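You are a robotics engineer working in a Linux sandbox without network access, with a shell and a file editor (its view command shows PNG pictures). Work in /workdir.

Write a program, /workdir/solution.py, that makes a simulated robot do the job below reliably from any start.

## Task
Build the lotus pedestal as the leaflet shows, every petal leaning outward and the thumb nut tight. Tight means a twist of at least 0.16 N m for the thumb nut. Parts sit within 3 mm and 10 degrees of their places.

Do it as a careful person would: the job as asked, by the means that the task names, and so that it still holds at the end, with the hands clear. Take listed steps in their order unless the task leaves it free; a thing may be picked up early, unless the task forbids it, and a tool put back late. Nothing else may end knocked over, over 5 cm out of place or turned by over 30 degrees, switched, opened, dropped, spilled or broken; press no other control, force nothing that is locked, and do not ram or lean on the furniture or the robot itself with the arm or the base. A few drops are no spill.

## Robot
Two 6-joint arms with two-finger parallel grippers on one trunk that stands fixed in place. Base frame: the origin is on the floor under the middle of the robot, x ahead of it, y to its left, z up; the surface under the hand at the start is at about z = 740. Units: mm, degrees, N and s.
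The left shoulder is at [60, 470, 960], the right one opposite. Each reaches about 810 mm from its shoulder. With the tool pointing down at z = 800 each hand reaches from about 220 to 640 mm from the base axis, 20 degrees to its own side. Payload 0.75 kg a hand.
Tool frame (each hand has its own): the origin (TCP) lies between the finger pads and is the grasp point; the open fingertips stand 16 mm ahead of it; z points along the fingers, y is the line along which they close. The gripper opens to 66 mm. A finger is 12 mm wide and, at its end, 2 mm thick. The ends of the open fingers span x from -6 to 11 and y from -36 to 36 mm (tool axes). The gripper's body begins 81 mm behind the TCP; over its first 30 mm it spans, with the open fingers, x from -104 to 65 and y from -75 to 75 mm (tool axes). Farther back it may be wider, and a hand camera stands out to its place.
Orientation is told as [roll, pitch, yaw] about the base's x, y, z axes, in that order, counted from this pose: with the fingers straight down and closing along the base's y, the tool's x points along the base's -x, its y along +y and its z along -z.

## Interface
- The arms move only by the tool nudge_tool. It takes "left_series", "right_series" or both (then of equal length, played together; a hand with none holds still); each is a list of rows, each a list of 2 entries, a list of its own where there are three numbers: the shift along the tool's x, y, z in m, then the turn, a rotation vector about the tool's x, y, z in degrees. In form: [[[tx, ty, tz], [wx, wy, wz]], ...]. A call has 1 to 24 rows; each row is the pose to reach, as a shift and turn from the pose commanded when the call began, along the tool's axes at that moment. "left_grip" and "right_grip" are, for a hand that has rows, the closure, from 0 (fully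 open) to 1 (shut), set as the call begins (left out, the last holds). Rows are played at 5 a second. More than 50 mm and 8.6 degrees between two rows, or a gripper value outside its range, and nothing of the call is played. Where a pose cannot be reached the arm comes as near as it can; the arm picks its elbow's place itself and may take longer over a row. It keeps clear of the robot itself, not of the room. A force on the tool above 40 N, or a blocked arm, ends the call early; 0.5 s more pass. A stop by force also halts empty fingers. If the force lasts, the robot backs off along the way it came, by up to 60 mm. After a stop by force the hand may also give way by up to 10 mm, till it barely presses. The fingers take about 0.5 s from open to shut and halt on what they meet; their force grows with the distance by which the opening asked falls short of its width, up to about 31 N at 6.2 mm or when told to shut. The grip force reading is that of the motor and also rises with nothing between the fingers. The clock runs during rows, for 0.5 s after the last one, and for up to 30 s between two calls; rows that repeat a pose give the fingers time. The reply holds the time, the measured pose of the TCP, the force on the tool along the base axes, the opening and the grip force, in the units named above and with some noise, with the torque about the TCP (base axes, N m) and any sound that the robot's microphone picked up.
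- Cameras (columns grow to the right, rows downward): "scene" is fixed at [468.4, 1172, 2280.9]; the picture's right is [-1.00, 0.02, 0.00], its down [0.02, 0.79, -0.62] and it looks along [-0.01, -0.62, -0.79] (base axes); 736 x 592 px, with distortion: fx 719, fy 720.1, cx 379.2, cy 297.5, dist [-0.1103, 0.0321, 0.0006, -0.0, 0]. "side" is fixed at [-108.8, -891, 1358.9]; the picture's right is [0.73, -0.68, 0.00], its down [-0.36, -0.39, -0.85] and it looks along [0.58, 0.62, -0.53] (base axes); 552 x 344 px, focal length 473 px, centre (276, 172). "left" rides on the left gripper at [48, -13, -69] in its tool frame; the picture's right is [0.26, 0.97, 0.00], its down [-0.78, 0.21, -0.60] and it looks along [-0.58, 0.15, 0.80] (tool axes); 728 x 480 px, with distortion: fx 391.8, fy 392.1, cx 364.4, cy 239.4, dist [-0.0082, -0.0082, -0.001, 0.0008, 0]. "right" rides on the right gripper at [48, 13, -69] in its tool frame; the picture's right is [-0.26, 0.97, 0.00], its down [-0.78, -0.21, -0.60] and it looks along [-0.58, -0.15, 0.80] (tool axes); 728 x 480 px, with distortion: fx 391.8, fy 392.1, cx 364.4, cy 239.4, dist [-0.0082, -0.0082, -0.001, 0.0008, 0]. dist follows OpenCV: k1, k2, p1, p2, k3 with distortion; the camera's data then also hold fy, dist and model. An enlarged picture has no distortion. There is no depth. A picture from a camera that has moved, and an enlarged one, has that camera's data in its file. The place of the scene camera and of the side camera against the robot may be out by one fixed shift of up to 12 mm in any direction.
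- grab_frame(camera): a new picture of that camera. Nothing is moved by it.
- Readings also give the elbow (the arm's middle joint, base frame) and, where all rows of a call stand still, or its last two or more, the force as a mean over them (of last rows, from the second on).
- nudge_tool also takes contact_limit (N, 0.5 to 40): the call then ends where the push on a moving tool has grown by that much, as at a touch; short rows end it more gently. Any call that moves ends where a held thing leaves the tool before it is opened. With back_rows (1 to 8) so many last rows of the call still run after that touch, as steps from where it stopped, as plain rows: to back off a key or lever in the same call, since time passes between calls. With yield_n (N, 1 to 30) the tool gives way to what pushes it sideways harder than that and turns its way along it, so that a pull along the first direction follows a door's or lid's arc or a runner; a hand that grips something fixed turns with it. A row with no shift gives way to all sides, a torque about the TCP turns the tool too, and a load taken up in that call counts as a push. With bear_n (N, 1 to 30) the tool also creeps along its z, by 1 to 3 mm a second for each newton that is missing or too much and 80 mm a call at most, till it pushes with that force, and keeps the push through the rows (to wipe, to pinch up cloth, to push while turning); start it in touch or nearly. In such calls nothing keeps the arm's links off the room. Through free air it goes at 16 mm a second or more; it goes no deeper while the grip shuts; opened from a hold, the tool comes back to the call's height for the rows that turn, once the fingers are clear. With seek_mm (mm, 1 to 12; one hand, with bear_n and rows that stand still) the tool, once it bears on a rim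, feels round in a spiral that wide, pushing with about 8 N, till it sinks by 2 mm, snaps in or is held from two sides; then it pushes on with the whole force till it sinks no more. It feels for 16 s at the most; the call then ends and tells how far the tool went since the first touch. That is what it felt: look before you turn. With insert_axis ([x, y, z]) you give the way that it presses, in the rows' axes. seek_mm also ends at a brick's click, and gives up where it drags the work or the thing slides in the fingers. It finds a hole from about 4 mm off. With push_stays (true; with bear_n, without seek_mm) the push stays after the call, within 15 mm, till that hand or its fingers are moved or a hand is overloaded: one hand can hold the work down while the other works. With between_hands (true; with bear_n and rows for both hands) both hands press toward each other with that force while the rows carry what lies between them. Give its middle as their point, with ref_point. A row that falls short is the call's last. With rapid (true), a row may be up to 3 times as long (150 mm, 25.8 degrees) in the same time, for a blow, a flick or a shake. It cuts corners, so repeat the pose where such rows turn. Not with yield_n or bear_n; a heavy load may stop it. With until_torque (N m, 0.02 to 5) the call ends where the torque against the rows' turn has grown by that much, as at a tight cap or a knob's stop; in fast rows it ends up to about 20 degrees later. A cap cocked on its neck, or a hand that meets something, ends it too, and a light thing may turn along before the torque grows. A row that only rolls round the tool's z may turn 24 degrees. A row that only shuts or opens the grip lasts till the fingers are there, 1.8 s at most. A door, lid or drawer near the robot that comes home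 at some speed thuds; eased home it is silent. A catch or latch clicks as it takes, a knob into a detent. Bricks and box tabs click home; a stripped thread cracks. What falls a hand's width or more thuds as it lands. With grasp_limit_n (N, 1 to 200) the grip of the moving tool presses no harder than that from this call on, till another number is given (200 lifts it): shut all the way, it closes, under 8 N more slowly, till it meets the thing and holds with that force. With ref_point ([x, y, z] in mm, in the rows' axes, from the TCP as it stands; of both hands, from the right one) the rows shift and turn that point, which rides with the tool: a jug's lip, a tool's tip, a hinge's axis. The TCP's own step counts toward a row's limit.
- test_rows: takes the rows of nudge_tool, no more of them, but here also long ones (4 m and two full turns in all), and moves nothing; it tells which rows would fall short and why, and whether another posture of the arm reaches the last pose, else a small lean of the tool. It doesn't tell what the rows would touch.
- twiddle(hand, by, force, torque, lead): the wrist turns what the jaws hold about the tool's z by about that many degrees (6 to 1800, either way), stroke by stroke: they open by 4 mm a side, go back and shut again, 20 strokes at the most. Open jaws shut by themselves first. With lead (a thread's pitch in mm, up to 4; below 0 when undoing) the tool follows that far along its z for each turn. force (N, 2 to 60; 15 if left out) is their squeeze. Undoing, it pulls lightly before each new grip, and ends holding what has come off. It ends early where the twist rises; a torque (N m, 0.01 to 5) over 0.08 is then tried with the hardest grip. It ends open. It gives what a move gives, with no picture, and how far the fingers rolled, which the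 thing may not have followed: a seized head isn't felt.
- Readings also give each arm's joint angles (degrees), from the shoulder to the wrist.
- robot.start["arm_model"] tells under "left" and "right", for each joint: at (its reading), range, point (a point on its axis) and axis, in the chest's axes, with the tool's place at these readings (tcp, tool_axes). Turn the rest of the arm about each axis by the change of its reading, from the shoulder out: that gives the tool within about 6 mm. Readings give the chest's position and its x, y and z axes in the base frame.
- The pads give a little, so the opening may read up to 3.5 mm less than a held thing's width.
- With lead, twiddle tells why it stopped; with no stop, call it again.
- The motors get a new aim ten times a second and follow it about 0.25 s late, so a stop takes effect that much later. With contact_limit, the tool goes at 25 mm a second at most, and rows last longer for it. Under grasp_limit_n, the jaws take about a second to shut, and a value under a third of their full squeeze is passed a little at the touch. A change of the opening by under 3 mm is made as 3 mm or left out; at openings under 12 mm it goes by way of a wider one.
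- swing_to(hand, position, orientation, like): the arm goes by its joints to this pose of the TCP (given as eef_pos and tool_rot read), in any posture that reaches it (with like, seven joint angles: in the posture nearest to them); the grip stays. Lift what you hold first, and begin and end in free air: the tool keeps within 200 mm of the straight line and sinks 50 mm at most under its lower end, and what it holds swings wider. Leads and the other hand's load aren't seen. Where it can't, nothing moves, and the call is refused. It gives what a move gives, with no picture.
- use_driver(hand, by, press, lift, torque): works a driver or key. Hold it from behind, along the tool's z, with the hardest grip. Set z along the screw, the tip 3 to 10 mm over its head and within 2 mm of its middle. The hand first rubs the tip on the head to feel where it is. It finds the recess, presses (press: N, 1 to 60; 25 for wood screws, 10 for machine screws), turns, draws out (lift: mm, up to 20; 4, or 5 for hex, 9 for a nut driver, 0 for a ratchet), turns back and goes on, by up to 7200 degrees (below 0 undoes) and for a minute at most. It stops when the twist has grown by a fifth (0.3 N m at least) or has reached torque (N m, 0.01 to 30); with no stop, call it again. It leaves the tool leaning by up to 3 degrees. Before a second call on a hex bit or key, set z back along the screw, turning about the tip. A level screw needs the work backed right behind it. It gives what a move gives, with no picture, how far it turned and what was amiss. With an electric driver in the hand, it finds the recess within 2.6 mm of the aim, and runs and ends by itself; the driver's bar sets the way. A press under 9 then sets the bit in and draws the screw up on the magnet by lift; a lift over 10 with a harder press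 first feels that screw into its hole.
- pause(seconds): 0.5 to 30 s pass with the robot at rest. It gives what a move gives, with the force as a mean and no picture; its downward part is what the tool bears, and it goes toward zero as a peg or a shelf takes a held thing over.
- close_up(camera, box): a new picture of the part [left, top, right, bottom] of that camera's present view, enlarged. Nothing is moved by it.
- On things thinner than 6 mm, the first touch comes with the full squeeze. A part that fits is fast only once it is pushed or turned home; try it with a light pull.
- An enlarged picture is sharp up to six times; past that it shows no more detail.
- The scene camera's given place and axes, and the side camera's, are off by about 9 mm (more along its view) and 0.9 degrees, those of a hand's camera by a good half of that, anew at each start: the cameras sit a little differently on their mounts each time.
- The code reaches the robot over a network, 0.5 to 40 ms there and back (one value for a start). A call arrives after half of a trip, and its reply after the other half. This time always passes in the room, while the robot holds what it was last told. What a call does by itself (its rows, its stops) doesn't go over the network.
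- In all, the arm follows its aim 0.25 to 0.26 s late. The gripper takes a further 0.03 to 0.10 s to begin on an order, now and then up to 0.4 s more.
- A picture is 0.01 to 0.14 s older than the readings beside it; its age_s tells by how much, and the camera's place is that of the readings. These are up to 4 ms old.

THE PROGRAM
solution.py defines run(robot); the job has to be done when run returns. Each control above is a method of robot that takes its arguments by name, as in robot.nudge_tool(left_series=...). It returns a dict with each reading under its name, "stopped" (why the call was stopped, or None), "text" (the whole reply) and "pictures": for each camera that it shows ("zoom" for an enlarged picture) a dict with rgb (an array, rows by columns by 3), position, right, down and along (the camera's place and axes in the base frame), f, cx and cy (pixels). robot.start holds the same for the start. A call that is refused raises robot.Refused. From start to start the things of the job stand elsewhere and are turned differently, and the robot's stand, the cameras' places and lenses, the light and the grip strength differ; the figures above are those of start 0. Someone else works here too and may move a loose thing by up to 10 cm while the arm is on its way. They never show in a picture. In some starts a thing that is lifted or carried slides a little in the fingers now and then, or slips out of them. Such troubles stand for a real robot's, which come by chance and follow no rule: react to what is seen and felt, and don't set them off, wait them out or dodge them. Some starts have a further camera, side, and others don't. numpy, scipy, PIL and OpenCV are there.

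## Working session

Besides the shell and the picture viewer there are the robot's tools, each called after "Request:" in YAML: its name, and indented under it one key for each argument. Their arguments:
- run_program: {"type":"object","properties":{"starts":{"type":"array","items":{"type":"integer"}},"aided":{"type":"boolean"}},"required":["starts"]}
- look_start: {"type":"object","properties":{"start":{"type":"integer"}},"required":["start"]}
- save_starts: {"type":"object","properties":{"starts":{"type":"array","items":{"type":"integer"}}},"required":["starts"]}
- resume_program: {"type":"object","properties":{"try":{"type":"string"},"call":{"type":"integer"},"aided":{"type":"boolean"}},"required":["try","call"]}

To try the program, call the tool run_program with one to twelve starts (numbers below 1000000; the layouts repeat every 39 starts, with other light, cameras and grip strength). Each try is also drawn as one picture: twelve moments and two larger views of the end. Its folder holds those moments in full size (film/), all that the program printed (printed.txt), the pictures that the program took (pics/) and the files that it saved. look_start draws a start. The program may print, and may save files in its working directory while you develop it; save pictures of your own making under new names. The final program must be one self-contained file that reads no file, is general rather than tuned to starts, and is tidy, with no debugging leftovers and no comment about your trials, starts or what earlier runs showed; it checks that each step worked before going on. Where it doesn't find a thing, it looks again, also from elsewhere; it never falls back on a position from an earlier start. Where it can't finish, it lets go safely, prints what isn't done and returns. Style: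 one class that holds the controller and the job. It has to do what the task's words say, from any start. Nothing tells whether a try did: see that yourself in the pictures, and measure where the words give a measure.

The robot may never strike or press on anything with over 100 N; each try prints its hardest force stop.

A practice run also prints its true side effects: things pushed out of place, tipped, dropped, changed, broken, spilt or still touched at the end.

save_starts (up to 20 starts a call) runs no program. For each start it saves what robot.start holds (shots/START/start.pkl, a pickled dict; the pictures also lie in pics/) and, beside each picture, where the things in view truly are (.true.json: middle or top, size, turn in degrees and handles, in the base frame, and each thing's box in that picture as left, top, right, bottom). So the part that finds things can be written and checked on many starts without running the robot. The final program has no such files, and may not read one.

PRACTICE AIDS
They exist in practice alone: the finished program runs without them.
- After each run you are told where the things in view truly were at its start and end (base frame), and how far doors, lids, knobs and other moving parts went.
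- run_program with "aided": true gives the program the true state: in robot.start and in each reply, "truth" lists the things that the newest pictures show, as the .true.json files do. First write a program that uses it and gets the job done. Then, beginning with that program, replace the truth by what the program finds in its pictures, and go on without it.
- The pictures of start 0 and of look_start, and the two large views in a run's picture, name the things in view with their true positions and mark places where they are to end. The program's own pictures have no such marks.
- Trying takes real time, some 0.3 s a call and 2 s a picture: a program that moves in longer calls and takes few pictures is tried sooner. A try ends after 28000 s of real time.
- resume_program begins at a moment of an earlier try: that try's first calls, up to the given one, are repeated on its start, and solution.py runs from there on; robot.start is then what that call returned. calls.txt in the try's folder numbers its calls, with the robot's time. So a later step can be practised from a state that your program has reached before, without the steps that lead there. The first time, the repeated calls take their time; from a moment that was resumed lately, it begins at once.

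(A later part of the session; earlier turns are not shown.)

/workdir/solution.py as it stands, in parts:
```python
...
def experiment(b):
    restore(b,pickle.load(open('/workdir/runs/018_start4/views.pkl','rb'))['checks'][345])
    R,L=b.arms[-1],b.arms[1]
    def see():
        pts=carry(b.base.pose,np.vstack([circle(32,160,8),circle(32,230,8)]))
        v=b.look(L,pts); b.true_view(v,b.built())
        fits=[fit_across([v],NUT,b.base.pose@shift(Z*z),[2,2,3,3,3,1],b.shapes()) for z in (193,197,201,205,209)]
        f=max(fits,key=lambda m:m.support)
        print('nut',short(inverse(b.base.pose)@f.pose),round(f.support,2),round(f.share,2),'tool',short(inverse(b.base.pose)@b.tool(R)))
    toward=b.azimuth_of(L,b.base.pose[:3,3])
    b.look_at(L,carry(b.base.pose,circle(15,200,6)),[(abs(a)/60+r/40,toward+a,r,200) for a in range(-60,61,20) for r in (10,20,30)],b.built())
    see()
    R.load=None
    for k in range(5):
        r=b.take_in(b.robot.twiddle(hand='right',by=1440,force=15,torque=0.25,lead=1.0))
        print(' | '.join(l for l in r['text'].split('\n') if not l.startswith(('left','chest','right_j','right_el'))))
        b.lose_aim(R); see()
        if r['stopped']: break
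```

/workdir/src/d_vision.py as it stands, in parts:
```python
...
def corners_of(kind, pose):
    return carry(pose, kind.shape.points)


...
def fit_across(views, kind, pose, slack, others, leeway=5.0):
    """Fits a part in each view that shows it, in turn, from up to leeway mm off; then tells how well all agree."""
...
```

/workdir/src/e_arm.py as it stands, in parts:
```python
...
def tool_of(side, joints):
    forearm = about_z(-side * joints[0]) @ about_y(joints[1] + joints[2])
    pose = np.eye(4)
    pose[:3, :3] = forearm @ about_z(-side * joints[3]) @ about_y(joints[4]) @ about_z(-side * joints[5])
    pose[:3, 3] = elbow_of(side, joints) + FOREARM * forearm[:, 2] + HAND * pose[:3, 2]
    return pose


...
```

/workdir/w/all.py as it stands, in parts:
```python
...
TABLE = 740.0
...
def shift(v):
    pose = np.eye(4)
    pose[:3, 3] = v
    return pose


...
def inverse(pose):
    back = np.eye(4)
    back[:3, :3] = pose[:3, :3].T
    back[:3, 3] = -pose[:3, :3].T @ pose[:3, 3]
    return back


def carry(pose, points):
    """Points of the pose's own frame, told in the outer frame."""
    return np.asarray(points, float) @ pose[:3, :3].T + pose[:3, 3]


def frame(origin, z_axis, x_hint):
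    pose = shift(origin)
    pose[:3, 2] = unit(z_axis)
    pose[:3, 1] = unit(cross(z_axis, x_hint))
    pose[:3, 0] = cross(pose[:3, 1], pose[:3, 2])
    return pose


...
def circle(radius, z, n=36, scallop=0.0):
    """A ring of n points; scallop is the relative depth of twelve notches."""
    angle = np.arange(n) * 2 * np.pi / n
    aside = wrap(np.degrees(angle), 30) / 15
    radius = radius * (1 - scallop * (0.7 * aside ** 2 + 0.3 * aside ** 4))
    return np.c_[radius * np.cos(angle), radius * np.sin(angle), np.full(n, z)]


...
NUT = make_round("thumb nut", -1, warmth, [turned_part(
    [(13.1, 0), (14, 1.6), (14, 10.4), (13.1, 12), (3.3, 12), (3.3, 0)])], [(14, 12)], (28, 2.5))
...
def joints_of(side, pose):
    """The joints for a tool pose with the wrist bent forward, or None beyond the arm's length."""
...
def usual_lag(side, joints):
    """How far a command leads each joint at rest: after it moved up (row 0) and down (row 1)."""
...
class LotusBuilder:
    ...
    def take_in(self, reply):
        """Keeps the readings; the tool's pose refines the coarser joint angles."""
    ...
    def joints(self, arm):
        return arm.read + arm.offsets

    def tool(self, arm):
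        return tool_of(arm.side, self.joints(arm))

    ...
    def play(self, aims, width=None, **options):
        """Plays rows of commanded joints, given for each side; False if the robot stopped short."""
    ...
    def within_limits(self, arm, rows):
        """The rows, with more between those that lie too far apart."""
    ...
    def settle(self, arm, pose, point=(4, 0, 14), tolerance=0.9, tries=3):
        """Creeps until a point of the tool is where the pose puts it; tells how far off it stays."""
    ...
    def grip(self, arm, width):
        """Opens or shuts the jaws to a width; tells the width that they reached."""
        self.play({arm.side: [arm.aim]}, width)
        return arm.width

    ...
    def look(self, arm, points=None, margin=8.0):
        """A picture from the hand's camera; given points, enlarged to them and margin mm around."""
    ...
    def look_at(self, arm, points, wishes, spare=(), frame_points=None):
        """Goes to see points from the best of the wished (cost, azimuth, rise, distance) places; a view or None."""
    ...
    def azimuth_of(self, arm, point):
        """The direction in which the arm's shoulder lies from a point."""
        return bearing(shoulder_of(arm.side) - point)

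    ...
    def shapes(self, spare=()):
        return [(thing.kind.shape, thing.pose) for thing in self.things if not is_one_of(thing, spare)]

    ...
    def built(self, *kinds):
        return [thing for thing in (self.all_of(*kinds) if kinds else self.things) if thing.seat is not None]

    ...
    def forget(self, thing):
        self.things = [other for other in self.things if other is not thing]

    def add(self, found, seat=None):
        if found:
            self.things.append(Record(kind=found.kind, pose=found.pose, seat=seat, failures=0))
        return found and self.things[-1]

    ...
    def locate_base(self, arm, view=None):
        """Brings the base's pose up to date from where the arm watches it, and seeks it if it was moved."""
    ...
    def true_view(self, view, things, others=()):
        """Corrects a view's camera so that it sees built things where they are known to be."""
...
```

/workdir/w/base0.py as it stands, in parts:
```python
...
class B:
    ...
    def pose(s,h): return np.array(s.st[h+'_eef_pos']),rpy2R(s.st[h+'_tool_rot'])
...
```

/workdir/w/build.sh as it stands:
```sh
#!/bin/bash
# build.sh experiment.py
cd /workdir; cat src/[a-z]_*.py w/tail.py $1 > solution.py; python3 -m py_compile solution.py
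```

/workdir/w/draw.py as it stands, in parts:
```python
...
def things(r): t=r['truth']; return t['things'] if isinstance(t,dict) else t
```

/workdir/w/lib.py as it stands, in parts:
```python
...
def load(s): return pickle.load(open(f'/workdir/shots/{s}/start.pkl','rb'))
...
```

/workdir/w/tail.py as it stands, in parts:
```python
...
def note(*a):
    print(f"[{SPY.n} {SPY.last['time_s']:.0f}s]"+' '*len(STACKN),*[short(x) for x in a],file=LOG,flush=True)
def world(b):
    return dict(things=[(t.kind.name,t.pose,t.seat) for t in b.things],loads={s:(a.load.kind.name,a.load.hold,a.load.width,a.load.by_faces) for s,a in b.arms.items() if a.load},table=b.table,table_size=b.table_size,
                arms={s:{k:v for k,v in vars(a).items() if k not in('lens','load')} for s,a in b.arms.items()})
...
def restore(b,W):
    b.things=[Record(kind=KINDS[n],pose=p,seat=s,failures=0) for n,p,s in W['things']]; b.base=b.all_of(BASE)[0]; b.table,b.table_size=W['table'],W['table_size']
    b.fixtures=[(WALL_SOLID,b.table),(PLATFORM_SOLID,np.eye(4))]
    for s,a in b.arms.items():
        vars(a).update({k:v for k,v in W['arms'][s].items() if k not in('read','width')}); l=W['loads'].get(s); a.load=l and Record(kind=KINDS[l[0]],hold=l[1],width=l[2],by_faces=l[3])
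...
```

View /tmp/m.png

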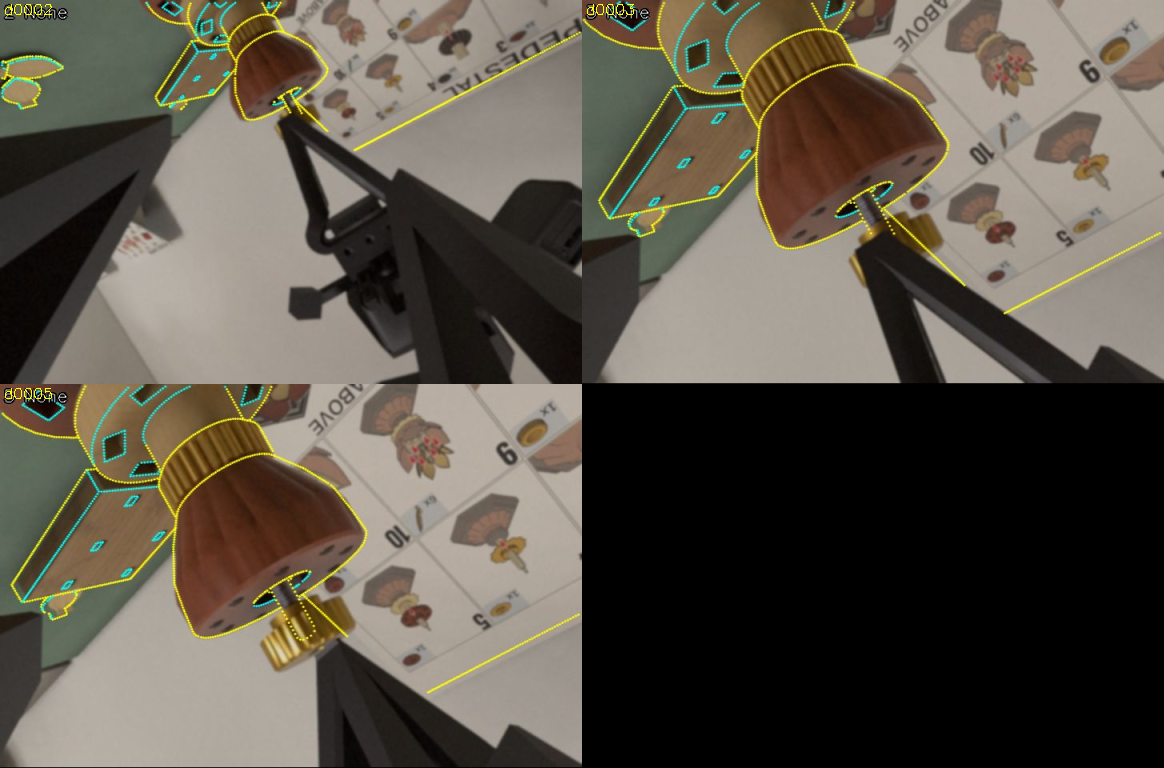

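```bash
cd /workdir && cat src/e_arm.py && cat > /tmp/t.py <<'EOF'
import pickle,glob
exec(''.join(open(f).read() for f in sorted(glob.glob('/workdir/src/[a-e]_*.py'))))
L=pickle.load(open('/workdir/runs/018_start4/log.pkl','rb'))
for e in L[-7:]:
    if 'aim' in e:
        a,r=e['aim'][-1],e['read'][-1]
        print(e['n'],tool_of(-1,a)[:3,3].round(1),tool_of(-1,r)[:3,3].round(1),(a-r).round(2),r.round(1),e['right_ft_force'],e['right_moment'])
L=pickle.load(open('/workdir/runs/019_start4/log.pkl','rb'))
for e in L:
    if 'right_joint angles' in e: print(e['call'],e['right_joint angles'],e['right_eef_pos'],e['right_tool_rot'])
print(L[-2]['text'])
EOF
python3 /tmp/t.py
```

```text
# ---------------------------------------------------------------- arm kinematics
# side is 1 for the left arm and -1 for the right one; joints are the six that move.

UPPER_ARM, ELBOW_OFFSET, FOREARM, HAND = 305.9, 11.24, 300.0, 199.9
LOWEST = np.array([-100, -60, 19, -170, 10, -171.0])
HIGHEST = np.array([130, 67, 150, 170, 121, 171.0])


def shoulder_of(side):
    return np.array([60.0, 470.0 * side, 960.0])


def about_z(angle):
    c, s = np.cos(np.radians(angle)), np.sin(np.radians(angle))
    return np.array([[c, -s, 0], [s, c, 0], [0, 0, 1.0]])


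def about_y(angle):
    c, s = np.cos(np.radians(angle)), np.sin(np.radians(angle))
    return np.array([[c, 0, s], [0, 1.0, 0], [-s, 0, c]])


def elbow_of(side, joints):
    return shoulder_of(side) + UPPER_ARM * heading(-side * joints[0], 90 - joints[1] - ELBOW_OFFSET)


def tool_of(side, joints):
    forearm = about_z(-side * joints[0]) @ about_y(joints[1] + joints[2])
    pose = np.eye(4)
    pose[:3, :3] = forearm @ about_z(-side * joints[3]) @ about_y(joints[4]) @ about_z(-side * joints[5])
    pose[:3, 3] = elbow_of(side, joints) + FOREARM * forearm[:, 2] + HAND * pose[:3, 2]
    return pose


def joints_of(side, pose):
    """The joints for a tool pose with the wrist bent forward, or None beyond the arm's length."""
    wrist = pose[:3, 3] - HAND * pose[:3, 2] - shoulder_of(side)
    cosine = (wrist @ wrist - UPPER_ARM ** 2 - FOREARM ** 2) / (2 * UPPER_ARM * FOREARM)
    if abs(cosine) > 1:
        return None
    bend = np.arccos(cosine)
    lean = np.arctan2(norm(wrist[:2]), wrist[2]) - np.arctan2(FOREARM * np.sin(bend), UPPER_ARM + FOREARM * cosine)
    lean, bend, swing = np.degrees(lean), np.degrees(bend), bearing(wrist)
    r = (about_z(swing) @ about_y(lean + bend)).T @ pose[:3, :3]
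    return np.array([-side * swing, lean - ELBOW_OFFSET, bend + ELBOW_OFFSET, -side * bearing(r[:2, 2]),
                     np.degrees(np.arccos(np.clip(r[2, 2], -1, 1))), -side * bearing([-r[2, 0], r[2, 1]])])


def reading_pose(position, rotation):
    roll, pitch, yaw = rotation
    return shift(position) @ turn(Z * yaw) @ turn(Y * pitch) @ turn(X * roll) @ turn(Y * 180)


def usual_lag(side, joints):
    """How far a command leads each joint at rest: after it moved up (row 0) and down (row 1)."""
    tool = tool_of(side, joints)
    way = heading(-side * joints[0])
    levers = [(point - shoulder_of(side)) @ way
              for point in (elbow_of(side, joints), tool[:3, 3] - HAND * tool[:3, 2], tool[:3, 3])]
    load = np.dot(levers, [0.008, 0.0078, 0.0037])
    return np.array([[0.15, -0.04 * load, 0.15, 0.25, 0.1, 0.2],
                     [-0.18, -1.0 - 0.17 * load, -0.55, -0.22, -0.35, -0.2]])


340 [383.6 -23.8 977.1] [382.8 -25.7 969. ] [ 0.12 -0.28 -1.09 -0.25  0.13 -0.12] [ 56.2  50.5  27.6  -6.3 105.9  -1.3] [-5.9, -9.3, -3.9] [0.1, -0.07, 0.04]
341 [383.3 -25.5 990.2] [382.9 -25.7 969.1] [ 0.05 -2.24  0.07 -0.2  -0.39 -0.12] [ 56.3  50.4  27.7  -6.5 105.9  -1.3] [2.0, 3.2, 1.2] [-0.01, 0.08, -0.02]
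342 [386.1 -27.2 990.7] [384.  -26.4 970.9] [-0.18 -2.3   0.45 -0.11 -0.69  0.09] [ 56.2  50.4  27.3  -6.6 106.1  -1.5] [-2.2, -2.9, -2.8] [0.13, -0.04, -0.02]
343 [385.3 -26.5 989.4] [384.6 -25.7 967.8] [-0.11 -2.31  0.1   0.03 -0.21  0.18] [ 56.1  50.4  28.   -6.4 105.3  -1.6] [5.3, 8.7, 0.9] [-0.13, 0.02, -0.03]
344 [383.  -24.7 996.2] [384.7 -25.3 970.7] [ 0.2  -2.33 -0.63 -0.06  0.26  0.18] [ 56.1  50.4  27.4  -6.3 105.7  -1.6] [7.5, 9.6, 1.7] [-0.11, 0.07, -0.01]
345 [383.3 -25.4 982.4] [383.8 -26.4 960.7] [ 0.17 -2.31  0.09 -0.19 -0.33 -0.02] [ 56.1  49.1  31.8  -6.4 102.8  -1.3] [-5.0, -8.7, -5.4] [0.12, -0.08, 0.02]
nudge_tool [56.2, 49.1, 0.0, 31.4, -6.5, 103.0, -1.3] [384.0, -26.2, 962.9] [-6.4, 3.5, 56.0]
twiddle [56.3, 48.6, 0.0, 30.6, -6.3, 103.3, 137.2] [382.8, -24.3, 971.3] [2.9, -6.1, -82.4]
time_s: 518.2
left_eef_pos: [272.7, 27.5, 970.5]
left_tool_rot: [52.1, -36.2, -92.4]
left_ft_force: [-0.2, -1.0, -0.4]
left_mean force: [-0.12, -0.8, 0.15]
left_moment: [-0.03, -0.02, 0.0]
left_width: 66.1
left_grip_force: 0.0
left_joint angles: [80.9, 12.2, 0.0, 112.6, -80.7, 45.3, 63.8]
left_elbow: [78.9, 350.1, 1241.1]
right_eef_pos: [382.8, -24.3, 971.3]
right_tool_rot: [2.9, -6.1, -82.4]
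right_ft_force: [-3.1, -4.9, -1.8]
right_mean force: [-2.04, -3.08, -0.74]
right_moment: [0.07, -0.11, 0.0]
right_width: 0.0
right_grip_force: 17.9
right_joint angles: [56.3, 48.6, 0.0, 30.6, -6.3, 103.3, 137.2]
right_elbow: [207.0, -249.9, 1114.0]
chest position: [-0.1, -0.1, 960.1]
chest axes: [[1.0, 0.0, 0.0], [0.0, 1.0, 0.0], [0.0, 0.0, 1.0]]
fingers rolled: 150.0
strokes: 2
stopped: the grip shut on nothing
```

```bash
cd /workdir && cat > w/x5.py <<'EOF'
def experiment(b):
    restore(b,pickle.load(open('/workdir/runs/018_start4/views.pkl','rb'))['checks'][345])
    R,L=b.arms[-1],b.arms[1]
    R.load=None
    st=Record(z=204.)
    def see():
        pts=carry(b.base.pose,np.vstack([circle(45,120,8),circle(32,220,8)]))
        v=b.look(L,pts); b.locate_base(L,v); b.true_view(v,b.built())
        fits=[fit_across([v],NUT,b.base.pose@shift(Z*z),[1,1,3,1,1,1],b.shapes()) for z in (193,197,201,205)]
        f=max(fits,key=lambda m:m.support); st.z=f.pose[2,3]-TABLE
        v=b.look(R,corners_of(NUT,f.pose),14)
        g=fit_across([v],NUT,f.pose,[4,4,4,3,3,3],b.shapes())
        note('nut z',st.z,f.support,'base',b.base.pose,'own',(g.pose-f.pose)[:3,3],g.support,'in tool',(inverse(b.tool(R))@g.pose)[:3,3])
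        return g.pose
    def roll(angle,width=None,wait=0,step=23.,**k):
        n=int(np.ceil(abs(angle)/step))
        rows=[R.aim]*wait+[R.aim+np.r_[0,0,0,0,0,angle*(i+1)/n] for i in range(n)]
        ok=b.play({-1:rows},width,**k); r=SPY.last
        note('roll',angle,ok,'q6',R.read[5],'lag',R.aim-R.read,'M',r['right_moment'][2],'F',np.array(r['right_ft_force']),'w',R.width,'tcp',b.tool(R)[:3,3])
        return ok
    toward=b.azimuth_of(L,b.base.pose[:3,3])
    b.look_at(L,carry(b.base.pose,circle(15,180,6)),[(abs(a)/60+r/40,toward+a,r,260) for a in range(-60,61,20) for r in (10,20,30)],b.built())
    roll(150-R.read[5],None,until_torque=0.1)
    for k in range(16):
        roll(-150-R.read[5],40,2)
        nut=see()
        t=b.tool(R); goal=shift(nut[:3,3]+Z*(16+4)-t[:3,3])@t
        goal[:3,:3]=frame([0,0,0],-Z,t[:3,0])[:3,:3]
        note('settle',b.settle(R,goal,(0,0,12),0.8,3))
        b.grip(R,0)
        if not roll(150-R.read[5],until_torque=0.1): break
    b.take_in(b.robot.pause(seconds=0.5)); note(SPY.last['text'].replace('\n',' | '))
    see()
    CHECK[SPY.n]=world(b)
EOF
bash w/build.sh w/x5.py
```

```text
(no output)
```

Request:
resume_program:
  try: "runs/018_start4"
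  call: 345
  aided: true

```text
start 4: the program ran to its end; ended at 609 s after 89 calls; force stops 0; side effects: lotus nut is still touched; picture: runs/020_start4/film.png
truly, at the start (base frame, mm): pedestal base middle [450.0, 10.0, 844.0], turned -60.0 degrees; petal skirt middle [413.0, 210.0, 755.0], turned -124.0 degrees; ribbed bead middle [373.0, 356.0, 751.0], turned -19.0 degrees; flower plate middle [471.0, -170.0, 748.0], turned -93.0 degrees; wide petal ring middle [468.0, -303.0, 754.0], turned -74.0 degrees; narrow petal ring middle [425.0, 523.0, 753.0], turned -67.0 degrees; stamen collar middle [367.0, -148.0, 746.0], turned -98.0 degrees; seed pod middle [438.0, -423.0, 757.0], turned 137.0 degrees; large petal middle [499.0, 398.0, 746.0], turned 27.0 degrees; large petal middle [542.0, 534.0, 746.0], turned 180.0 degrees; large petal middle [574.0, 274.0, 781.0], turned 180.0 degrees; large petal middle [634.0, 522.0, 746.0], turned 165.0 degrees; large petal middle [711.0, 415.0, 746.0], turned -100.0 degrees; large petal middle [711.0, 288.0, 746.0], turned 44.0 degrees; small petal middle [350.0, -279.0, 746.0], turned -8.0 degrees; small petal middle [700.0, -306.0, 746.0], turned -105.0 degrees
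truly, at the end (base frame, mm): pedestal base middle [354.0, -20.0, 844.0], turned 138.0 degrees; petal skirt middle [353.0, -19.0, 781.0], turned 17.0 degrees; wide petal ring middle [354.0, -20.0, 849.0], turned 78.0 degrees; narrow petal ring middle [354.0, -20.0, 876.0], turned 18.0 degrees; stamen collar middle [354.0, -19.0, 895.0], turned 66.0 degrees; seed pod middle [354.0, -19.0, 918.0], turned -26.0 degrees; large petal middle [499.0, 398.0, 746.0], turned 27.0 degrees; large petal middle [542.0, 534.0, 746.0], turned 180.0 degrees; large petal middle [574.0, 274.0, 781.0], turned 180.0 degrees; large petal middle [634.0, 522.0, 746.0], turned 165.0 degrees; large petal middle [711.0, 415.0, 746.0], turned -100.0 degrees; large petal middle [711.0, 288.0, 746.0], turned 44.0 degrees; small petal middle [350.0, -279.0, 746.0], turned -8.0 degrees; small petal middle [700.0, -306.0, 746.0], turned -105.0 degrees; small petal middle [347.0, -327.0, 746.0], turned 103.0 degrees; small petal middle [472.0, -535.0, 746.0], turned 10.0 degrees
built 7 calls 88 sim 608.6 real 282 cpu 8
```

```bash
cd /workdir && grep -v "true_view\|grip right\|settle right\|locate_base" runs/020_start4/log.txt | cut -c1-190 | head -80
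```

```text
[3 500s] roll 151.30 True q6 149.22 lag [0.1 -1.8 -1.0 -0.2 0.3 0.8] M 0.03 F [-5.8 -9.3 -11.3] w 26.50 tcp [379.0 -26.1 960.8]
[4 504s] roll -299.22 True q6 -148.58 lag [0.1 -1.8 0.3 0.0 -0.4 -0.6] M 0.00 F [1.0 0.7 -0.8] w 40.50 tcp [380.4 -25.4 967.5]
[6 504s]  add -> None
[6 504s]  add thumb nut@[358.5 -265.6 746.4] -> thumb nut@[358.5 -265.6 746.4]
[7 504s] nut z 201.97 0.77 base [378.4 -29.1 740.0 0.0 0.0 53.6] own [-0.4 -0.5 1.3] 0.80 in tool [-2.6 1.6 24.5]
[10 508s] settle 3.16
[12 512s] roll 299.09 True q6 149.21 lag [0.1 -2.5 -0.8 0.1 0.2 0.7] M 0.03 F [5.2 6.9 0.3] w 26.50 tcp [383.5 -29.5 968.6]
[13 516s] roll -299.21 True q6 -148.59 lag [0.1 -2.4 -0.4 0.1 0.1 -0.8] M 0.02 F [0.5 2.5 -0.8] w 40.50 tcp [383.8 -28.8 971.7]
[16 516s] nut z 201.38 0.73 base [384.9 -31.4 740.0 0.0 0.0 54.6] own [-3.3 -0.2 -1.7] 0.69 in tool [-3.6 3.4 31.9]
[19 520s] settle 0.56
[21 524s] roll 299.49 True q6 149.50 lag [-0.1 -2.2 -1.0 -0.2 0.1 0.6] M -0.01 F [3.4 5.6 -0.1] w 26.80 tcp [381.2 -32.1 959.5]
[22 528s] roll -299.50 True q6 -148.98 lag [-0.0 -2.1 -0.6 0.1 0.1 -0.4] M 0.01 F [2.2 3.4 0.4] w 40.00 tcp [383.5 -32.3 962.5]
[24 528s] nut z 201.09 0.74 base [380.4 -27.4 740.0 0.0 0.0 46.5] own [-0.7 -1.2 1.0] 0.79 in tool [-2.2 -4.6 20.4]
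[26 530s] settle 0.69
[28 534s] roll 298.68 True q6 149.32 lag [0.2 -0.9 -0.0 0.0 -0.3 0.9] M 0.07 F [0.4 -1.8 2.1] w 26.50 tcp [380.0 -28.6 961.3]
[29 538s] roll -299.32 True q6 -148.50 lag [0.1 -0.9 -0.2 0.1 -0.1 -0.6] M -0.01 F [-2.7 -2.9 -0.5] w 40.30 tcp [379.6 -27.8 959.7]
[31 538s] nut z 200.20 0.79 base [379.9 -28.1 740.0 0.0 0.0 45.9] own [-2.8 0.0 -1.6] 0.66 in tool [-2.4 -0.2 21.1]
[34 541s] settle 1.02
[36 545s] roll 299.19 True q6 149.72 lag [0.0 -2.1 -0.7 0.2 -0.0 0.3] M -0.01 F [0.2 0.2 -1.7] w 26.60 tcp [378.8 -31.5 959.9]
[37 549s] roll -299.72 True q6 -149.30 lag [-0.0 -2.0 -0.3 -0.0 -0.1 -0.4] M -0.01 F [-2.0 -3.2 -2.3] w 39.60 tcp [378.5 -30.1 962.9]
[40 549s] nut z 199.62 0.70 base [380.3 -28.3 740.0 0.0 0.0 65.1] own [-3.5 -1.1 -2.2] 0.68 in tool [-1.3 -0.8 25.6]
[43 552s] settle 0.45
[45 557s] roll 299.79 True q6 149.81 lag [-0.1 -0.8 -0.5 -0.0 -0.1 0.3] M 0.06 F [-5.0 -5.3 0.1] w 26.60 tcp [378.0 -29.4 956.3]
[46 561s] roll -299.81 True q6 -148.88 lag [-0.0 -0.9 -0.3 0.1 0.1 -0.8] M 0.00 F [3.3 4.0 2.9] w 39.80 tcp [379.2 -28.8 957.3]
[48 561s] nut z 199.13 0.78 base [377.6 -25.5 740.0 0.0 0.0 62.3] own [-2.9 -1.1 -1.8] 0.65 in tool [-3.4 -3.0 20.0]
[51 563s] settle 0.73
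[53 568s] roll 298.78 True q6 149.32 lag [-0.1 -2.5 -0.7 -0.0 -0.3 0.7] M -0.01 F [-2.8 -2.5 -2.9] w 26.60 tcp [374.8 -27.9 958.8]
[54 571s] roll -299.32 True q6 -148.58 lag [-0.1 -2.4 -0.4 0.1 -0.1 -0.7] M -0.02 F [4.3 6.5 0.7] w 39.60 tcp [376.5 -27.3 961.7]
[57 571s] nut z 199.11 0.67 base [374.3 -23.5 740.0 0.0 0.0 78.7] own [-3.1 -0.4 -1.7] 0.69 in tool [-3.2 -4.2 24.3]
[58 573s] settle 0.47
[60 577s] roll 299.20 True q6 149.00 lag [0.1 -0.5 -0.3 -0.0 -0.4 0.9] M 0.02 F [-1.4 -1.2 7.1] w 26.60 tcp [370.8 -25.2 955.4]
[61 581s] roll -299.00 True q6 -148.39 lag [0.1 -0.7 -0.1 0.1 -0.2 -0.7] M 0.03 F [-1.5 -4.6 0.4] w 39.80 tcp [371.5 -24.1 954.1]
[63 581s] nut z 198.43 0.78 base [370.3 -21.2 740.0 0.0 0.0 76.0] own [-3.6 -0.8 -2.0] 0.65 in tool [-3.2 -2.9 17.7]
[65 583s] settle 0.48
[67 587s] roll 298.51 True q6 149.50 lag [0.1 -2.5 -0.6 0.2 -0.0 0.6] M -0.03 F [-0.1 0.4 -3.3] w 26.60 tcp [366.3 -23.3 956.6]
[68 591s] roll -299.50 True q6 -148.59 lag [0.1 -2.4 -0.3 0.1 -0.1 -0.8] M 0.02 F [-1.8 -2.5 -2.7] w 39.60 tcp [365.9 -22.4 959.0]
[71 591s] nut z 197.96 0.74 base [366.0 -19.3 740.0 0.0 0.0 54.2] own [-2.7 -1.5 -2.6] 0.66 in tool [-1.9 -2.2 23.6]
[74 594s] settle 0.40
[76 598s] roll 298.40 True q6 149.12 lag [-0.1 -0.5 -0.2 0.1 -0.0 0.8] M 0.04 F [-5.6 -6.3 0.2] w 26.50 tcp [360.8 -19.8 953.4]
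[77 602s] roll -299.12 True q6 -148.39 lag [-0.0 -0.6 -0.4 0.1 -0.1 -0.8] M 0.01 F [-3.1 -3.4 -0.3] w 40.30 tcp [360.7 -20.7 951.9]
[79 602s] nut z 197.62 0.82 base [360.9 -16.2 740.0 0.0 0.0 46.9] own [-3.1 -0.5 -2.3] 0.61 in tool [-1.5 -4.6 16.6]
[82 604s] settle 0.69
[84 608s] STOPPED nudge_tool stopped in row 11 (right hand): the torque grew by the amount asked; the commanded pose is now the measured one
[84 608s] roll 298.18 False q6 46.22 lag [-0.0 -1.4 -0.2 0.0 -0.1 0.0] M 0.02 F [1.0 5.1 5.3] w 26.80 tcp [354.5 -15.8 954.6]
[85 609s] time_s: 608.6 | left_eef_pos: [301.3, 88.7, 1029.0] | left_tool_rot: [11.1, -38.7, -75.5] | left_ft_force: [-0.3, 0.2, -1.0] | left_mean force: [-0.06, -0.19, 0.01] | left_moment: 
[88 609s] nut z 196.69 0.78 base [349.5 -15.2 740.0 0.0 0.0 78.5] own [1.4 -0.2 1.4] 0.86 in tool [3.5 0.5 16.7]
```

```bash
cd /workdir && cat > w/x5.py <<'EOF'
def experiment(b):
    restore(b,pickle.load(open('/workdir/runs/018_start4/views.pkl','rb'))['checks'][345])
    R,L=b.arms[-1],b.arms[1]
    R.load=None; nut=b.add(Record(kind=NUT,pose=b.base.pose@shift(Z*203)))
    def see():
        pts=carry(b.base.pose,np.vstack([circle(45,120,8),circle(32,220,8)]))
        v=b.look(L,pts); b.things.remove(nut) if 0 else b.forget(nut); b.missing=lambda k:[]; b.locate_base(L,v); b.true_view(v,b.built())
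        fits=[fit_across([v],NUT,b.base.pose@shift(Z*z),[1,1,3,1,1,1],b.shapes()) for z in (193,197,201,205)]
        f=max(fits,key=lambda m:m.support)
        note('nut z',f.pose[2,3]-TABLE,f.support,'base',b.base.pose,'true',[(t.get('middle'),t.get('turn')) for t in SPY.truth if 'base' in t['name']])
        return f.pose[2,3]
    def roll(angle,width=None,wait=0,step=23.,**k):
        n=int(np.ceil(abs(angle)/step))
        rows=[R.aim]*wait+[R.aim+np.r_[0,0,0,0,0,angle*(i+1)/n] for i in range(n)]
        ok=b.play({-1:rows},width,**k); r=SPY.last
        note('roll',angle,ok,'q6',R.read[5],'lag',R.aim-R.read,'M',r['right_moment'][2],'F',np.array(r['right_ft_force']),'w',R.width,r['right_grip_force'],'tcp',b.tool(R)[:3,3])
        return ok
    def hold_at(z,push=0):
        t=b.tool(R); goal=frame(np.r_[axis,z+16+4],-Z,t[:3,0]); j=joints_of(-1,goal)
        err=j-b.joints(R); st.trim=np.clip(st.trim+0.3*err,-0.8,0.8)
        aim=joints_of(-1,shift(-Z*push)@goal)-R.offsets+(usual_lag(-1,R.read)+R.learnt_lag).mean(0)+st.trim; aim[5]=R.aim[5]
        b.play({-1:b.within_limits(R,[aim])},None)
    st=Record(trim=np.zeros(6))
    toward=b.azimuth_of(L,b.base.pose[:3,3])
    b.look_at(L,carry(b.base.pose,circle(15,180,6)),[(abs(a)/60+r/40,toward+a,r,260) for a in range(-60,61,20) for r in (10,20,30)],b.built())
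    axis=b.base.pose[:2,3].copy()
    z=TABLE+203
    hold_at(z,2)
    roll(155-R.read[5],None)
    for k in range(16):
        roll(-155-R.read[5],38,2)
        z=see(); hold_at(z,2)
        b.grip(R,25.8)
        ok=roll(155-R.read[5],until_torque=0.15)
        if z<TABLE+194.5 and (not ok or abs(SPY.last['right_moment'][2])>0.1): break
    roll(-100-R.read[5],38,2); z=see(); hold_at(z,0); b.grip(R,0); hold_at(z,14)
    for lag in (3,3,3,5,5,5,5,7,7,7,7,9,9,9,12,12,12,16,16,16,22,22,22):
        roll(R.read[5]+lag-R.aim[5]+1e-3)
        if lag in(7,12,22): see()
    b.grip(R,40); see()
    CHECK[SPY.n]=world(b)
EOF
bash w/build.sh w/x5.py
```

```text
(no output)
```

Request:
resume_program:
  try: "runs/018_start4"
  call: 345
  aided: true

```text
start 4: the program ran to its end; ended at 678 s after 128 calls; force stops 0; side effects: lotus pod is still touched; picture: runs/021_start4/film.png
truly, at the start (base frame, mm): pedestal base middle [450.0, 10.0, 844.0], turned -60.0 degrees; petal skirt middle [413.0, 210.0, 755.0], turned -124.0 degrees; ribbed bead middle [373.0, 356.0, 751.0], turned -19.0 degrees; flower plate middle [471.0, -170.0, 748.0], turned -93.0 degrees; wide petal ring middle [468.0, -303.0, 754.0], turned -74.0 degrees; narrow petal ring middle [425.0, 523.0, 753.0], turned -67.0 degrees; stamen collar middle [367.0, -148.0, 746.0], turned -98.0 degrees; seed pod middle [438.0, -423.0, 757.0], turned 137.0 degrees; large petal middle [499.0, 398.0, 746.0], turned 27.0 degrees; large petal middle [542.0, 534.0, 746.0], turned 180.0 degrees; large petal middle [574.0, 274.0, 781.0], turned 180.0 degrees; large petal middle [634.0, 522.0, 746.0], turned 165.0 degrees; large petal middle [711.0, 415.0, 746.0], turned -100.0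 degrees; large petal middle [711.0, 288.0, 746.0], turned 44.0 degrees; small petal middle [350.0, -279.0, 746.0], turned -8.0 degrees; small petal middle [700.0, -306.0, 746.0], turned -105.0 degrees
truly, at the end (base frame, mm): pedestal base middle [432.0, -5.0, 844.0], turned -94.0 degrees; petal skirt middle [432.0, -6.0, 781.0], turned 145.0 degrees; flower plate middle [431.0, -5.0, 826.0], turned -172.0 degrees; wide petal ring middle [432.0, -5.0, 849.0], turned -154.0 degrees; narrow petal ring middle [432.0, -5.0, 876.0], turned 146.0 degrees; stamen collar middle [433.0, -6.0, 895.0], turned -163.0 degrees; seed pod middle [433.0, -6.0, 917.0], turned 108.0 degrees; large petal middle [499.0, 398.0, 746.0], turned 27.0 degrees; large petal middle [542.0, 534.0, 746.0], turned 180.0 degrees; large petal middle [574.0, 274.0, 781.0], turned 180.0 degrees; large petal middle [634.0, 522.0, 746.0], turned 165.0 degrees; large petal middle [711.0, 415.0, 746.0], turned -100.0 degrees; large petal middle [711.0, 288.0, 746.0], turned 44.0 degrees; small petal middle [350.0, -279.0, 746.0], turned -8.0 degrees; small petal middle [700.0, -306.0, 746.0], turned -105.0 degrees; small petal middle [347.0, -327.0, 746.0], turned 103.0 degrees
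built 7 calls 127 sim 678.1 real 363 cpu 10
```

```bash
cd /workdir && grep -v "true_view\|grip right\|settle right\|locate_base\| add " runs/021_start4/log.txt | sed 's/ 740.0 0.0 0.0//' | cut -c1-170 | head -90
```

```text
[4 501s] roll 156.28 True q6 154.32 lag [-0.3 -2.0 -0.1 -0.1 0.2 0.6] M 0.03 F [4.4 8.7 2.1] w 26.50 33.40 tcp [383.1 -23.7 960.6]
[5 505s] roll -309.32 True q6 -153.58 lag [-0.1 -1.9 -0.5 -0.1 -0.0 -0.8] M 0.01 F [-2.8 -4.9 -3.2] w 38.50 0.00 tcp [383.6 -26.5 959.6]
[6 505s] nut z 202.02 0.81 base [382.5 -23.9 60.3] true ((None,None))
[9 510s] roll 309.10 True q6 154.02 lag [-0.0 -1.7 -0.6 -0.1 0.0 0.7] M 0.03 F [-1.8 -2.4 -1.6] w 27.20 10.80 tcp [383.8 -26.8 959.9]
[10 514s] roll -309.02 True q6 -153.59 lag [-0.0 -1.7 -0.5 0.1 0.2 -0.7] M -0.03 F [5.9 7.5 2.3] w 38.20 0.00 tcp [385.0 -26.4 960.6]
[11 514s] nut z 201.19 0.77 base [383.5 -26.1 55.4] true ((None,None))
[14 520s] roll 309.09 True q6 153.90 lag [0.1 -1.7 -0.5 0.0 0.1 0.9] M 0.05 F [-2.4 -4.6 -0.9] w 27.20 8.10 tcp [384.5 -27.1 960.5]
[15 524s] roll -308.90 True q6 -153.39 lag [0.1 -1.6 -0.2 0.1 0.0 -0.7] M 0.01 F [0.8 0.2 -0.3] w 38.20 0.00 tcp [385.2 -26.8 962.3]
[16 524s] nut z 200.47 0.73 base [384.0 -27.3 51.2] true ((None,None))
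[19 529s] roll 308.99 True q6 154.12 lag [0.0 -1.4 -0.5 0.0 0.1 0.8] M 0.04 F [2.4 1.2 -1.0] w 27.20 8.70 tcp [383.6 -26.8 961.6]
[20 533s] roll -309.12 True q6 -153.58 lag [0.0 -1.4 -0.3 -0.1 0.0 -0.6] M 0.03 F [1.5 1.7 1.4] w 38.20 0.00 tcp [383.5 -26.5 962.6]
[21 533s] nut z 199.48 0.72 base [383.0 -27.5 48.3] true ((None,None))
[24 538s] roll 309.18 True q6 153.90 lag [0.1 -1.2 -0.6 0.0 0.1 1.1] M 0.02 F [-2.9 -5.6 0.3] w 27.50 8.50 tcp [383.7 -27.6 961.1]
[25 542s] roll -308.90 True q6 -153.20 lag [0.0 -1.2 -0.5 0.1 0.2 -0.7] M 0.01 F [-0.2 -0.3 -1.2] w 38.50 0.00 tcp [383.9 -27.1 961.6]
[26 542s] nut z 198.94 0.71 base [383.4 -28.7 44.0] true ((None,None))
[29 547s] roll 308.88 True q6 154.32 lag [0.0 -1.3 -0.6 0.2 0.0 0.6] M 0.02 F [-0.7 -0.9 -0.4] w 27.20 5.50 tcp [383.3 -27.6 958.7]
[30 551s] roll -309.32 True q6 -153.80 lag [-0.0 -1.3 -0.5 0.0 0.1 -0.6] M -0.01 F [-0.7 -0.8 -0.6] w 38.20 0.00 tcp [383.0 -26.6 959.8]
[31 551s] nut z 197.85 0.76 base [382.9 -28.6 41.8] true ((None,None))
[34 556s] roll 309.20 True q6 154.40 lag [0.0 -1.1 -0.5 0.3 0.1 0.4] M 0.04 F [1.2 0.0 -0.1] w 27.20 8.60 tcp [384.0 -27.4 959.3]
[35 560s] roll -309.40 True q6 -153.89 lag [0.0 -1.1 -0.4 0.1 0.0 -0.7] M -0.01 F [1.0 1.6 0.9] w 38.20 0.10 tcp [383.6 -27.1 959.7]
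[36 560s] nut z 197.15 0.70 base [383.3 -27.9 36.1] true ((None,None))
[39 567s] STOPPED nudge_tool stopped in row 14 (right hand): the held thing left the tool; the commanded pose is now the measured one
[39 567s] roll 309.48 False q6 145.11 lag [-0.0 -1.4 -0.2 0.0 -0.1 0.0] M 0.00 F [-4.7 -7.1 -3.0] w 25.90 0.00 tcp [381.8 -24.7 959.1]
[40 571s] roll -300.11 True q6 -154.78 lag [0.0 -1.3 -0.2 -0.0 -0.1 -0.2] M 0.02 F [-2.8 -4.5 -1.3] w 38.00 0.10 tcp [382.3 -24.9 959.5]
[42 571s] nut z 195.70 0.75 base [417.2 -14.6 28.6] true ((None,None))
[45 576s] roll 310.37 True q6 154.31 lag [-0.1 -1.0 -0.2 0.0 0.0 1.1] M 0.00 F [-0.8 -1.5 0.9] w 25.90 0.10 tcp [382.9 -25.9 958.0]
[46 580s] roll -309.31 True q6 -153.71 lag [0.1 -0.9 -0.1 0.1 -0.0 -0.2] M -0.03 F [-6.9 -9.3 -3.7] w 38.00 0.00 tcp [384.9 -27.4 958.8]
[48 580s] nut z 195.47 0.76 base [418.0 -9.9 27.3] true ((None,None))
[51 586s] roll 309.49 True q6 154.62 lag [0.1 -0.9 -0.2 -0.2 0.2 0.9] M 0.00 F [1.6 2.3 2.0] w 25.90 0.10 tcp [383.8 -26.0 957.9]
[52 590s] roll -309.62 True q6 -154.09 lag [0.1 -0.9 -0.4 0.1 0.2 0.0] M 0.00 F [-0.2 -0.7 1.5] w 38.00 0.20 tcp [384.3 -26.9 956.2]
[53 590s] nut z 195.48 0.73 base [418.2 -8.0 27.2] true ((None,None))
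[56 596s] roll 309.59 True q6 154.32 lag [0.1 -0.9 -0.5 0.0 0.3 1.2] M 0.02 F [-2.8 -3.9 -1.2] w 25.90 0.00 tcp [383.8 -26.9 955.9]
[57 599s] roll -309.32 True q6 -153.69 lag [0.1 -0.9 -0.4 0.0 0.2 -0.1] M -0.01 F [-3.8 -5.6 -1.6] w 38.00 0.00 tcp [383.4 -26.6 956.1]
[58 599s] nut z 195.79 0.76 base [419.2 -8.7 27.3] true ((None,None))
[61 605s] roll 309.29 True q6 154.62 lag [0.1 -0.9 -0.8 0.1 0.6 0.9] M 0.00 F [-1.4 -3.9 0.0] w 25.90 0.10 tcp [383.3 -26.7 954.4]
[62 609s] roll -309.62 True q6 -153.99 lag [0.1 -0.9 -0.4 -0.0 0.3 -0.1] M 0.01 F [3.5 4.3 2.3] w 38.00 0.10 tcp [383.1 -26.0 956.4]
[63 609s] nut z 195.43 0.78 base [418.5 -8.5 27.1] true ((None,None))
[66 614s] roll 309.59 True q6 154.80 lag [0.1 -0.9 -0.2 -0.0 -0.1 0.7] M 0.02 F [-1.8 -1.1 1.5] w 25.90 0.10 tcp [382.7 -26.7 956.6]
[67 618s] roll -309.80 True q6 -154.09 lag [0.1 -0.9 -0.4 -0.0 0.3 -0.2] M 0.00 F [2.6 4.2 1.3] w 38.00 0.00 tcp [383.1 -26.2 955.8]
[68 618s] nut z 195.52 0.73 base [418.2 -7.1 27.2] true ((None,None))
[71 623s] roll 309.91 True q6 154.32 lag [0.1 -0.9 -0.6 -0.1 0.3 1.3] M 0.02 F [-1.3 -1.2 0.0] w 25.90 0.10 tcp [382.7 -26.8 954.5]
[72 627s] roll -309.32 True q6 -153.51 lag [0.1 -0.9 -0.6 -0.1 0.2 -0.2] M 0.01 F [-4.1 -6.8 -1.5] w 38.00 0.00 tcp [382.6 -27.1 954.5]
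[73 627s] nut z 195.56 0.73 base [417.8 -6.6 27.2] true ((None,None))
[76 633s] roll 309.11 True q6 154.42 lag [0.1 -1.0 -0.5 0.0 0.0 1.0] M 0.04 F [-4.8 -8.6 -1.5] w 25.90 0.10 tcp [382.6 -27.2 955.2]
[77 636s] roll -309.42 True q6 -153.68 lag [0.0 -1.0 -0.4 -0.0 0.1 -0.4] M 0.03 F [-3.0 -4.5 -1.5] w 38.00 0.10 tcp [382.8 -26.7 955.1]
[78 636s] nut z 195.68 0.72 base [418.1 -7.0 27.2] true ((None,None))
[81 642s] roll 309.40 True q6 154.41 lag [0.0 -1.1 -0.5 0.0 0.4 0.9] M 0.05 F [-0.8 -0.8 -0.2] w 25.90 0.10 tcp [383.2 -25.9 954.6]
[82 646s] roll -309.41 True q6 -153.69 lag [0.1 -1.0 -0.7 0.1 0.2 -0.4] M -0.01 F [-0.6 -0.4 0.0] w 38.00 0.00 tcp [383.2 -27.3 954.4]
[83 646s] nut z 196.00 0.72 base [417.9 -6.0 27.3] true ((None,None))
[86 651s] roll 309.59 True q6 154.51 lag [0.1 -1.0 -0.0 -0.2 -0.1 1.0] M -0.01 F [-3.6 -3.5 -1.3] w 25.90 0.00 tcp [382.8 -26.0 958.1]
[87 654s] roll -254.51 True q6 -98.90 lag [0.1 -1.1 -0.1 0.1 0.0 -0.1] M 0.01 F [-2.8 -4.3 -1.3] w 38.00 0.10 tcp [383.7 -26.2 957.4]
[88 654s] nut z 196.00 0.74 base [418.2 -7.0 27.1] true ((None,None))
[92 658s] roll 2.69 True q6 -97.18 lag [0.0 -1.2 -0.4 0.1 0.3 0.9] M -0.01 F [3.2 5.0 2.0] w 0.00 25.70 tcp [383.2 -26.2 941.6]
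[93 659s] roll 2.11 True q6 -95.20 lag [0.0 -1.2 -0.5 0.1 0.4 1.0] M 0.03 F [3.8 3.9 1.8] w 0.00 25.50 tcp [383.2 -26.1 941.1]
[94 659s] roll 1.98 True q6 -92.89 lag [0.0 -1.2 -0.8 0.1 0.6 0.7] M 0.02 F [-0.4 -0.8 0.7] w 0.00 25.90 tcp [382.7 -26.4 939.2]
[95 660s] roll 4.31 True q6 -88.79 lag [0.0 -1.3 -0.7 0.1 0.1 0.9] M 0.03 F [-3.7 -6.1 -1.3] w 0.00 25.80 tcp [382.1 -27.6 939.2]
[96 661s] roll 4.09 True q6 -84.78 lag [0.0 -1.3 -0.7 0.2 0.1 1.0] M 0.02 F [-3.9 -6.5 -2.0] w 0.00 25.90 tcp [382.3 -27.8 939.4]
[97 662s] roll 4.02 True q6 -80.80 lag [0.0 -1.2 -0.7 -0.0 0.1 1.0] M 0.01 F [-2.4 -4.1 -0.8] w 0.00 25.80 tcp [381.8 -27.3 939.5]
[98 662s] roll 3.98 True q6 -76.58 lag [0.0 -1.3 -0.6 -0.0 0.1 0.8] M 0.02 F [-3.4 -4.3 -1.6] w 0.00 25.80 tcp [382.1 -27.3 939.8]
[99 663s] roll 6.21 True q6 -70.48 lag [0.0 -1.3 -0.6 0.2 0.2 0.9] M 0.03 F [-3.6 -4.5 -1.3] w 0.00 26.20 tcp [382.4 -27.2 940.0]
[100 663s] nut z 196.00 0.79 base [418.0 -6.8 27.3] true ((None,None))
[101 664s] roll 6.10 True q6 -64.60 lag [-0.0 -1.2 -0.6 -0.0 0.2 1.1] M 0.03 F [-2.8 -5.0 -1.5] w 0.00 25.60 tcp [382.0 -26.7 940.2]
[102 664s] nut z 195.86 0.77 base [418.8 -7.7 27.2] true ((None,None))
[103 665s] roll 5.88 True q6 -58.28 lag [0.0 -1.3 -0.3 0.1 0.3 0.7] M 0.00 F [3.3 5.2 3.0] w 0.00 25.90 tcp [383.0 -25.9 941.4]
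[104 665s] nut z 195.94 0.74 base [418.2 -7.0 27.3] true ((None,None))
[105 666s] roll 6.31 True q6 -52.20 lag [-0.0 -1.3 -0.3 0.1 0.2 0.9] M -0.02 F [-1.8 -3.2 -1.0] w 0.00 26.00 tcp [382.8 -26.2 941.3]
[106 666s] nut z 195.71 0.76 base [419.2 -7.9 27.3] true ((None,None))
[107 667s] roll 8.08 True q6 -43.80 lag [-0.0 -1.3 -0.3 0.2 0.1 0.6] M 0.01 F [-1.9 -3.7 -0.4] w 0.00 25.40 tcp [382.9 -26.5 941.6]
[108 668s] roll 8.40 True q6 -35.80 lag [-0.0 -1.3 -0.3 -0.0 0.2 1.0] M 0.01 F [1.4 1.4 0.7] w 0.00 26.30 tcp [382.5 -26.0 941.7]
[109 668s] roll 8.00 True q6 -27.68 lag [-0.0 -1.3 -0.3 0.1 0.1 0.9] M 0.03 F [-0.2 -0.5 0.0] w 0.00 25.50 tcp [382.7 -26.2 941.7]
[110 669s] roll 11.12 True q6 -16.58 lag [-0.0 -1.3 -0.3 -0.0 0.3 0.9] M -0.02 F [1.2 0.9 1.5] w 0.00 25.90 tcp [382.7 -25.6 941.5]
[111 669s] nut z 195.76 0.74 base [418.2 -7.2 27.2] true ((None,None))
[112 670s] roll 11.10 True q6 -5.50 lag [0.0 -1.3 -0.3 -0.0 -0.0 0.9] M 0.03 F [0.0 0.6 0.5] w 0.00 25.50 tcp [382.2 -26.5 941.5]
[113 670s] nut z 195.47 0.75 base [418.2 -6.8 27.4] true ((None,None))
[114 672s] roll 11.08 True q6 5.32 lag [0.0 -1.3 -0.2 0.1 -0.1 1.2] M 0.00 F [0.7 0.4 1.6] w 0.00 25.80 tcp [382.6 -26.6 941.8]
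[115 672s] nut z 195.89 0.72 base [418.9 -7.5 27.2] true ((None,None))
[116 672s] roll 14.82 True q6 20.21 lag [-0.0 -1.3 -0.2 -0.0 -0.0 1.1] M 0.00 F [-0.6 -1.4 -0.2] w 0.00 26.10 tcp [382.3 -26.3 941.9]
[117 673s] roll 14.89 True q6 35.21 lag [-0.0 -1.3 -0.2 -0.0 -0.1 1.0] M 0.01 F [-1.0 -2.7 -0.8] w 0.00 25.80 tcp [382.2 -26.3 941.9]
[118 674s] roll 15.00 True q6 50.20 lag [-0.0 -1.3 -0.2 -0.1 -0.1 1.0] M -0.01 F [-0.1 -0.5 0.2] w 0.00 25.70 tcp [381.9 -26.1 941.9]
[119 675s] roll 20.98 True q6 71.31 lag [0.0 -1.3 -0.2 -0.2 -0.1 0.9] M 0.03 F [-5.0 -5.6 -1.4] w 0.00 25.70 tcp [381.7 -26.0 941.8]
[120 675s] nut z 195.53 0.76 base [418.4 -7.2 27.2] true ((None,None))
[121 676s] roll 21.11 True q6 92.50 lag [0.0 -1.3 -0.2 -0.1 0.1 0.8] M 0.02 F [-4.7 -6.0 -1.3] w 0.00 25.50 tcp [382.5 -25.6 942.2]
[122 676s] nut z 196.02 0.73 base [418.3 -7.0 27.3] true ((None,None))
[123 677s] roll 21.19 True q6 113.09 lag [0.0 -1.3 -0.2 -0.2 0.2 1.4] M 0.00 F [-1.1 0.0 -0.2] w 0.00 25.70 tcp [382.5 -25.3 942.0]
[124 677s] nut z 195.90 0.76 base [418.3 -7.0 27.2] true ((None,None))
[127 678s] nut z 196.49 0.72 base [427.3 -0.7 26.9] true ((None,None))
```

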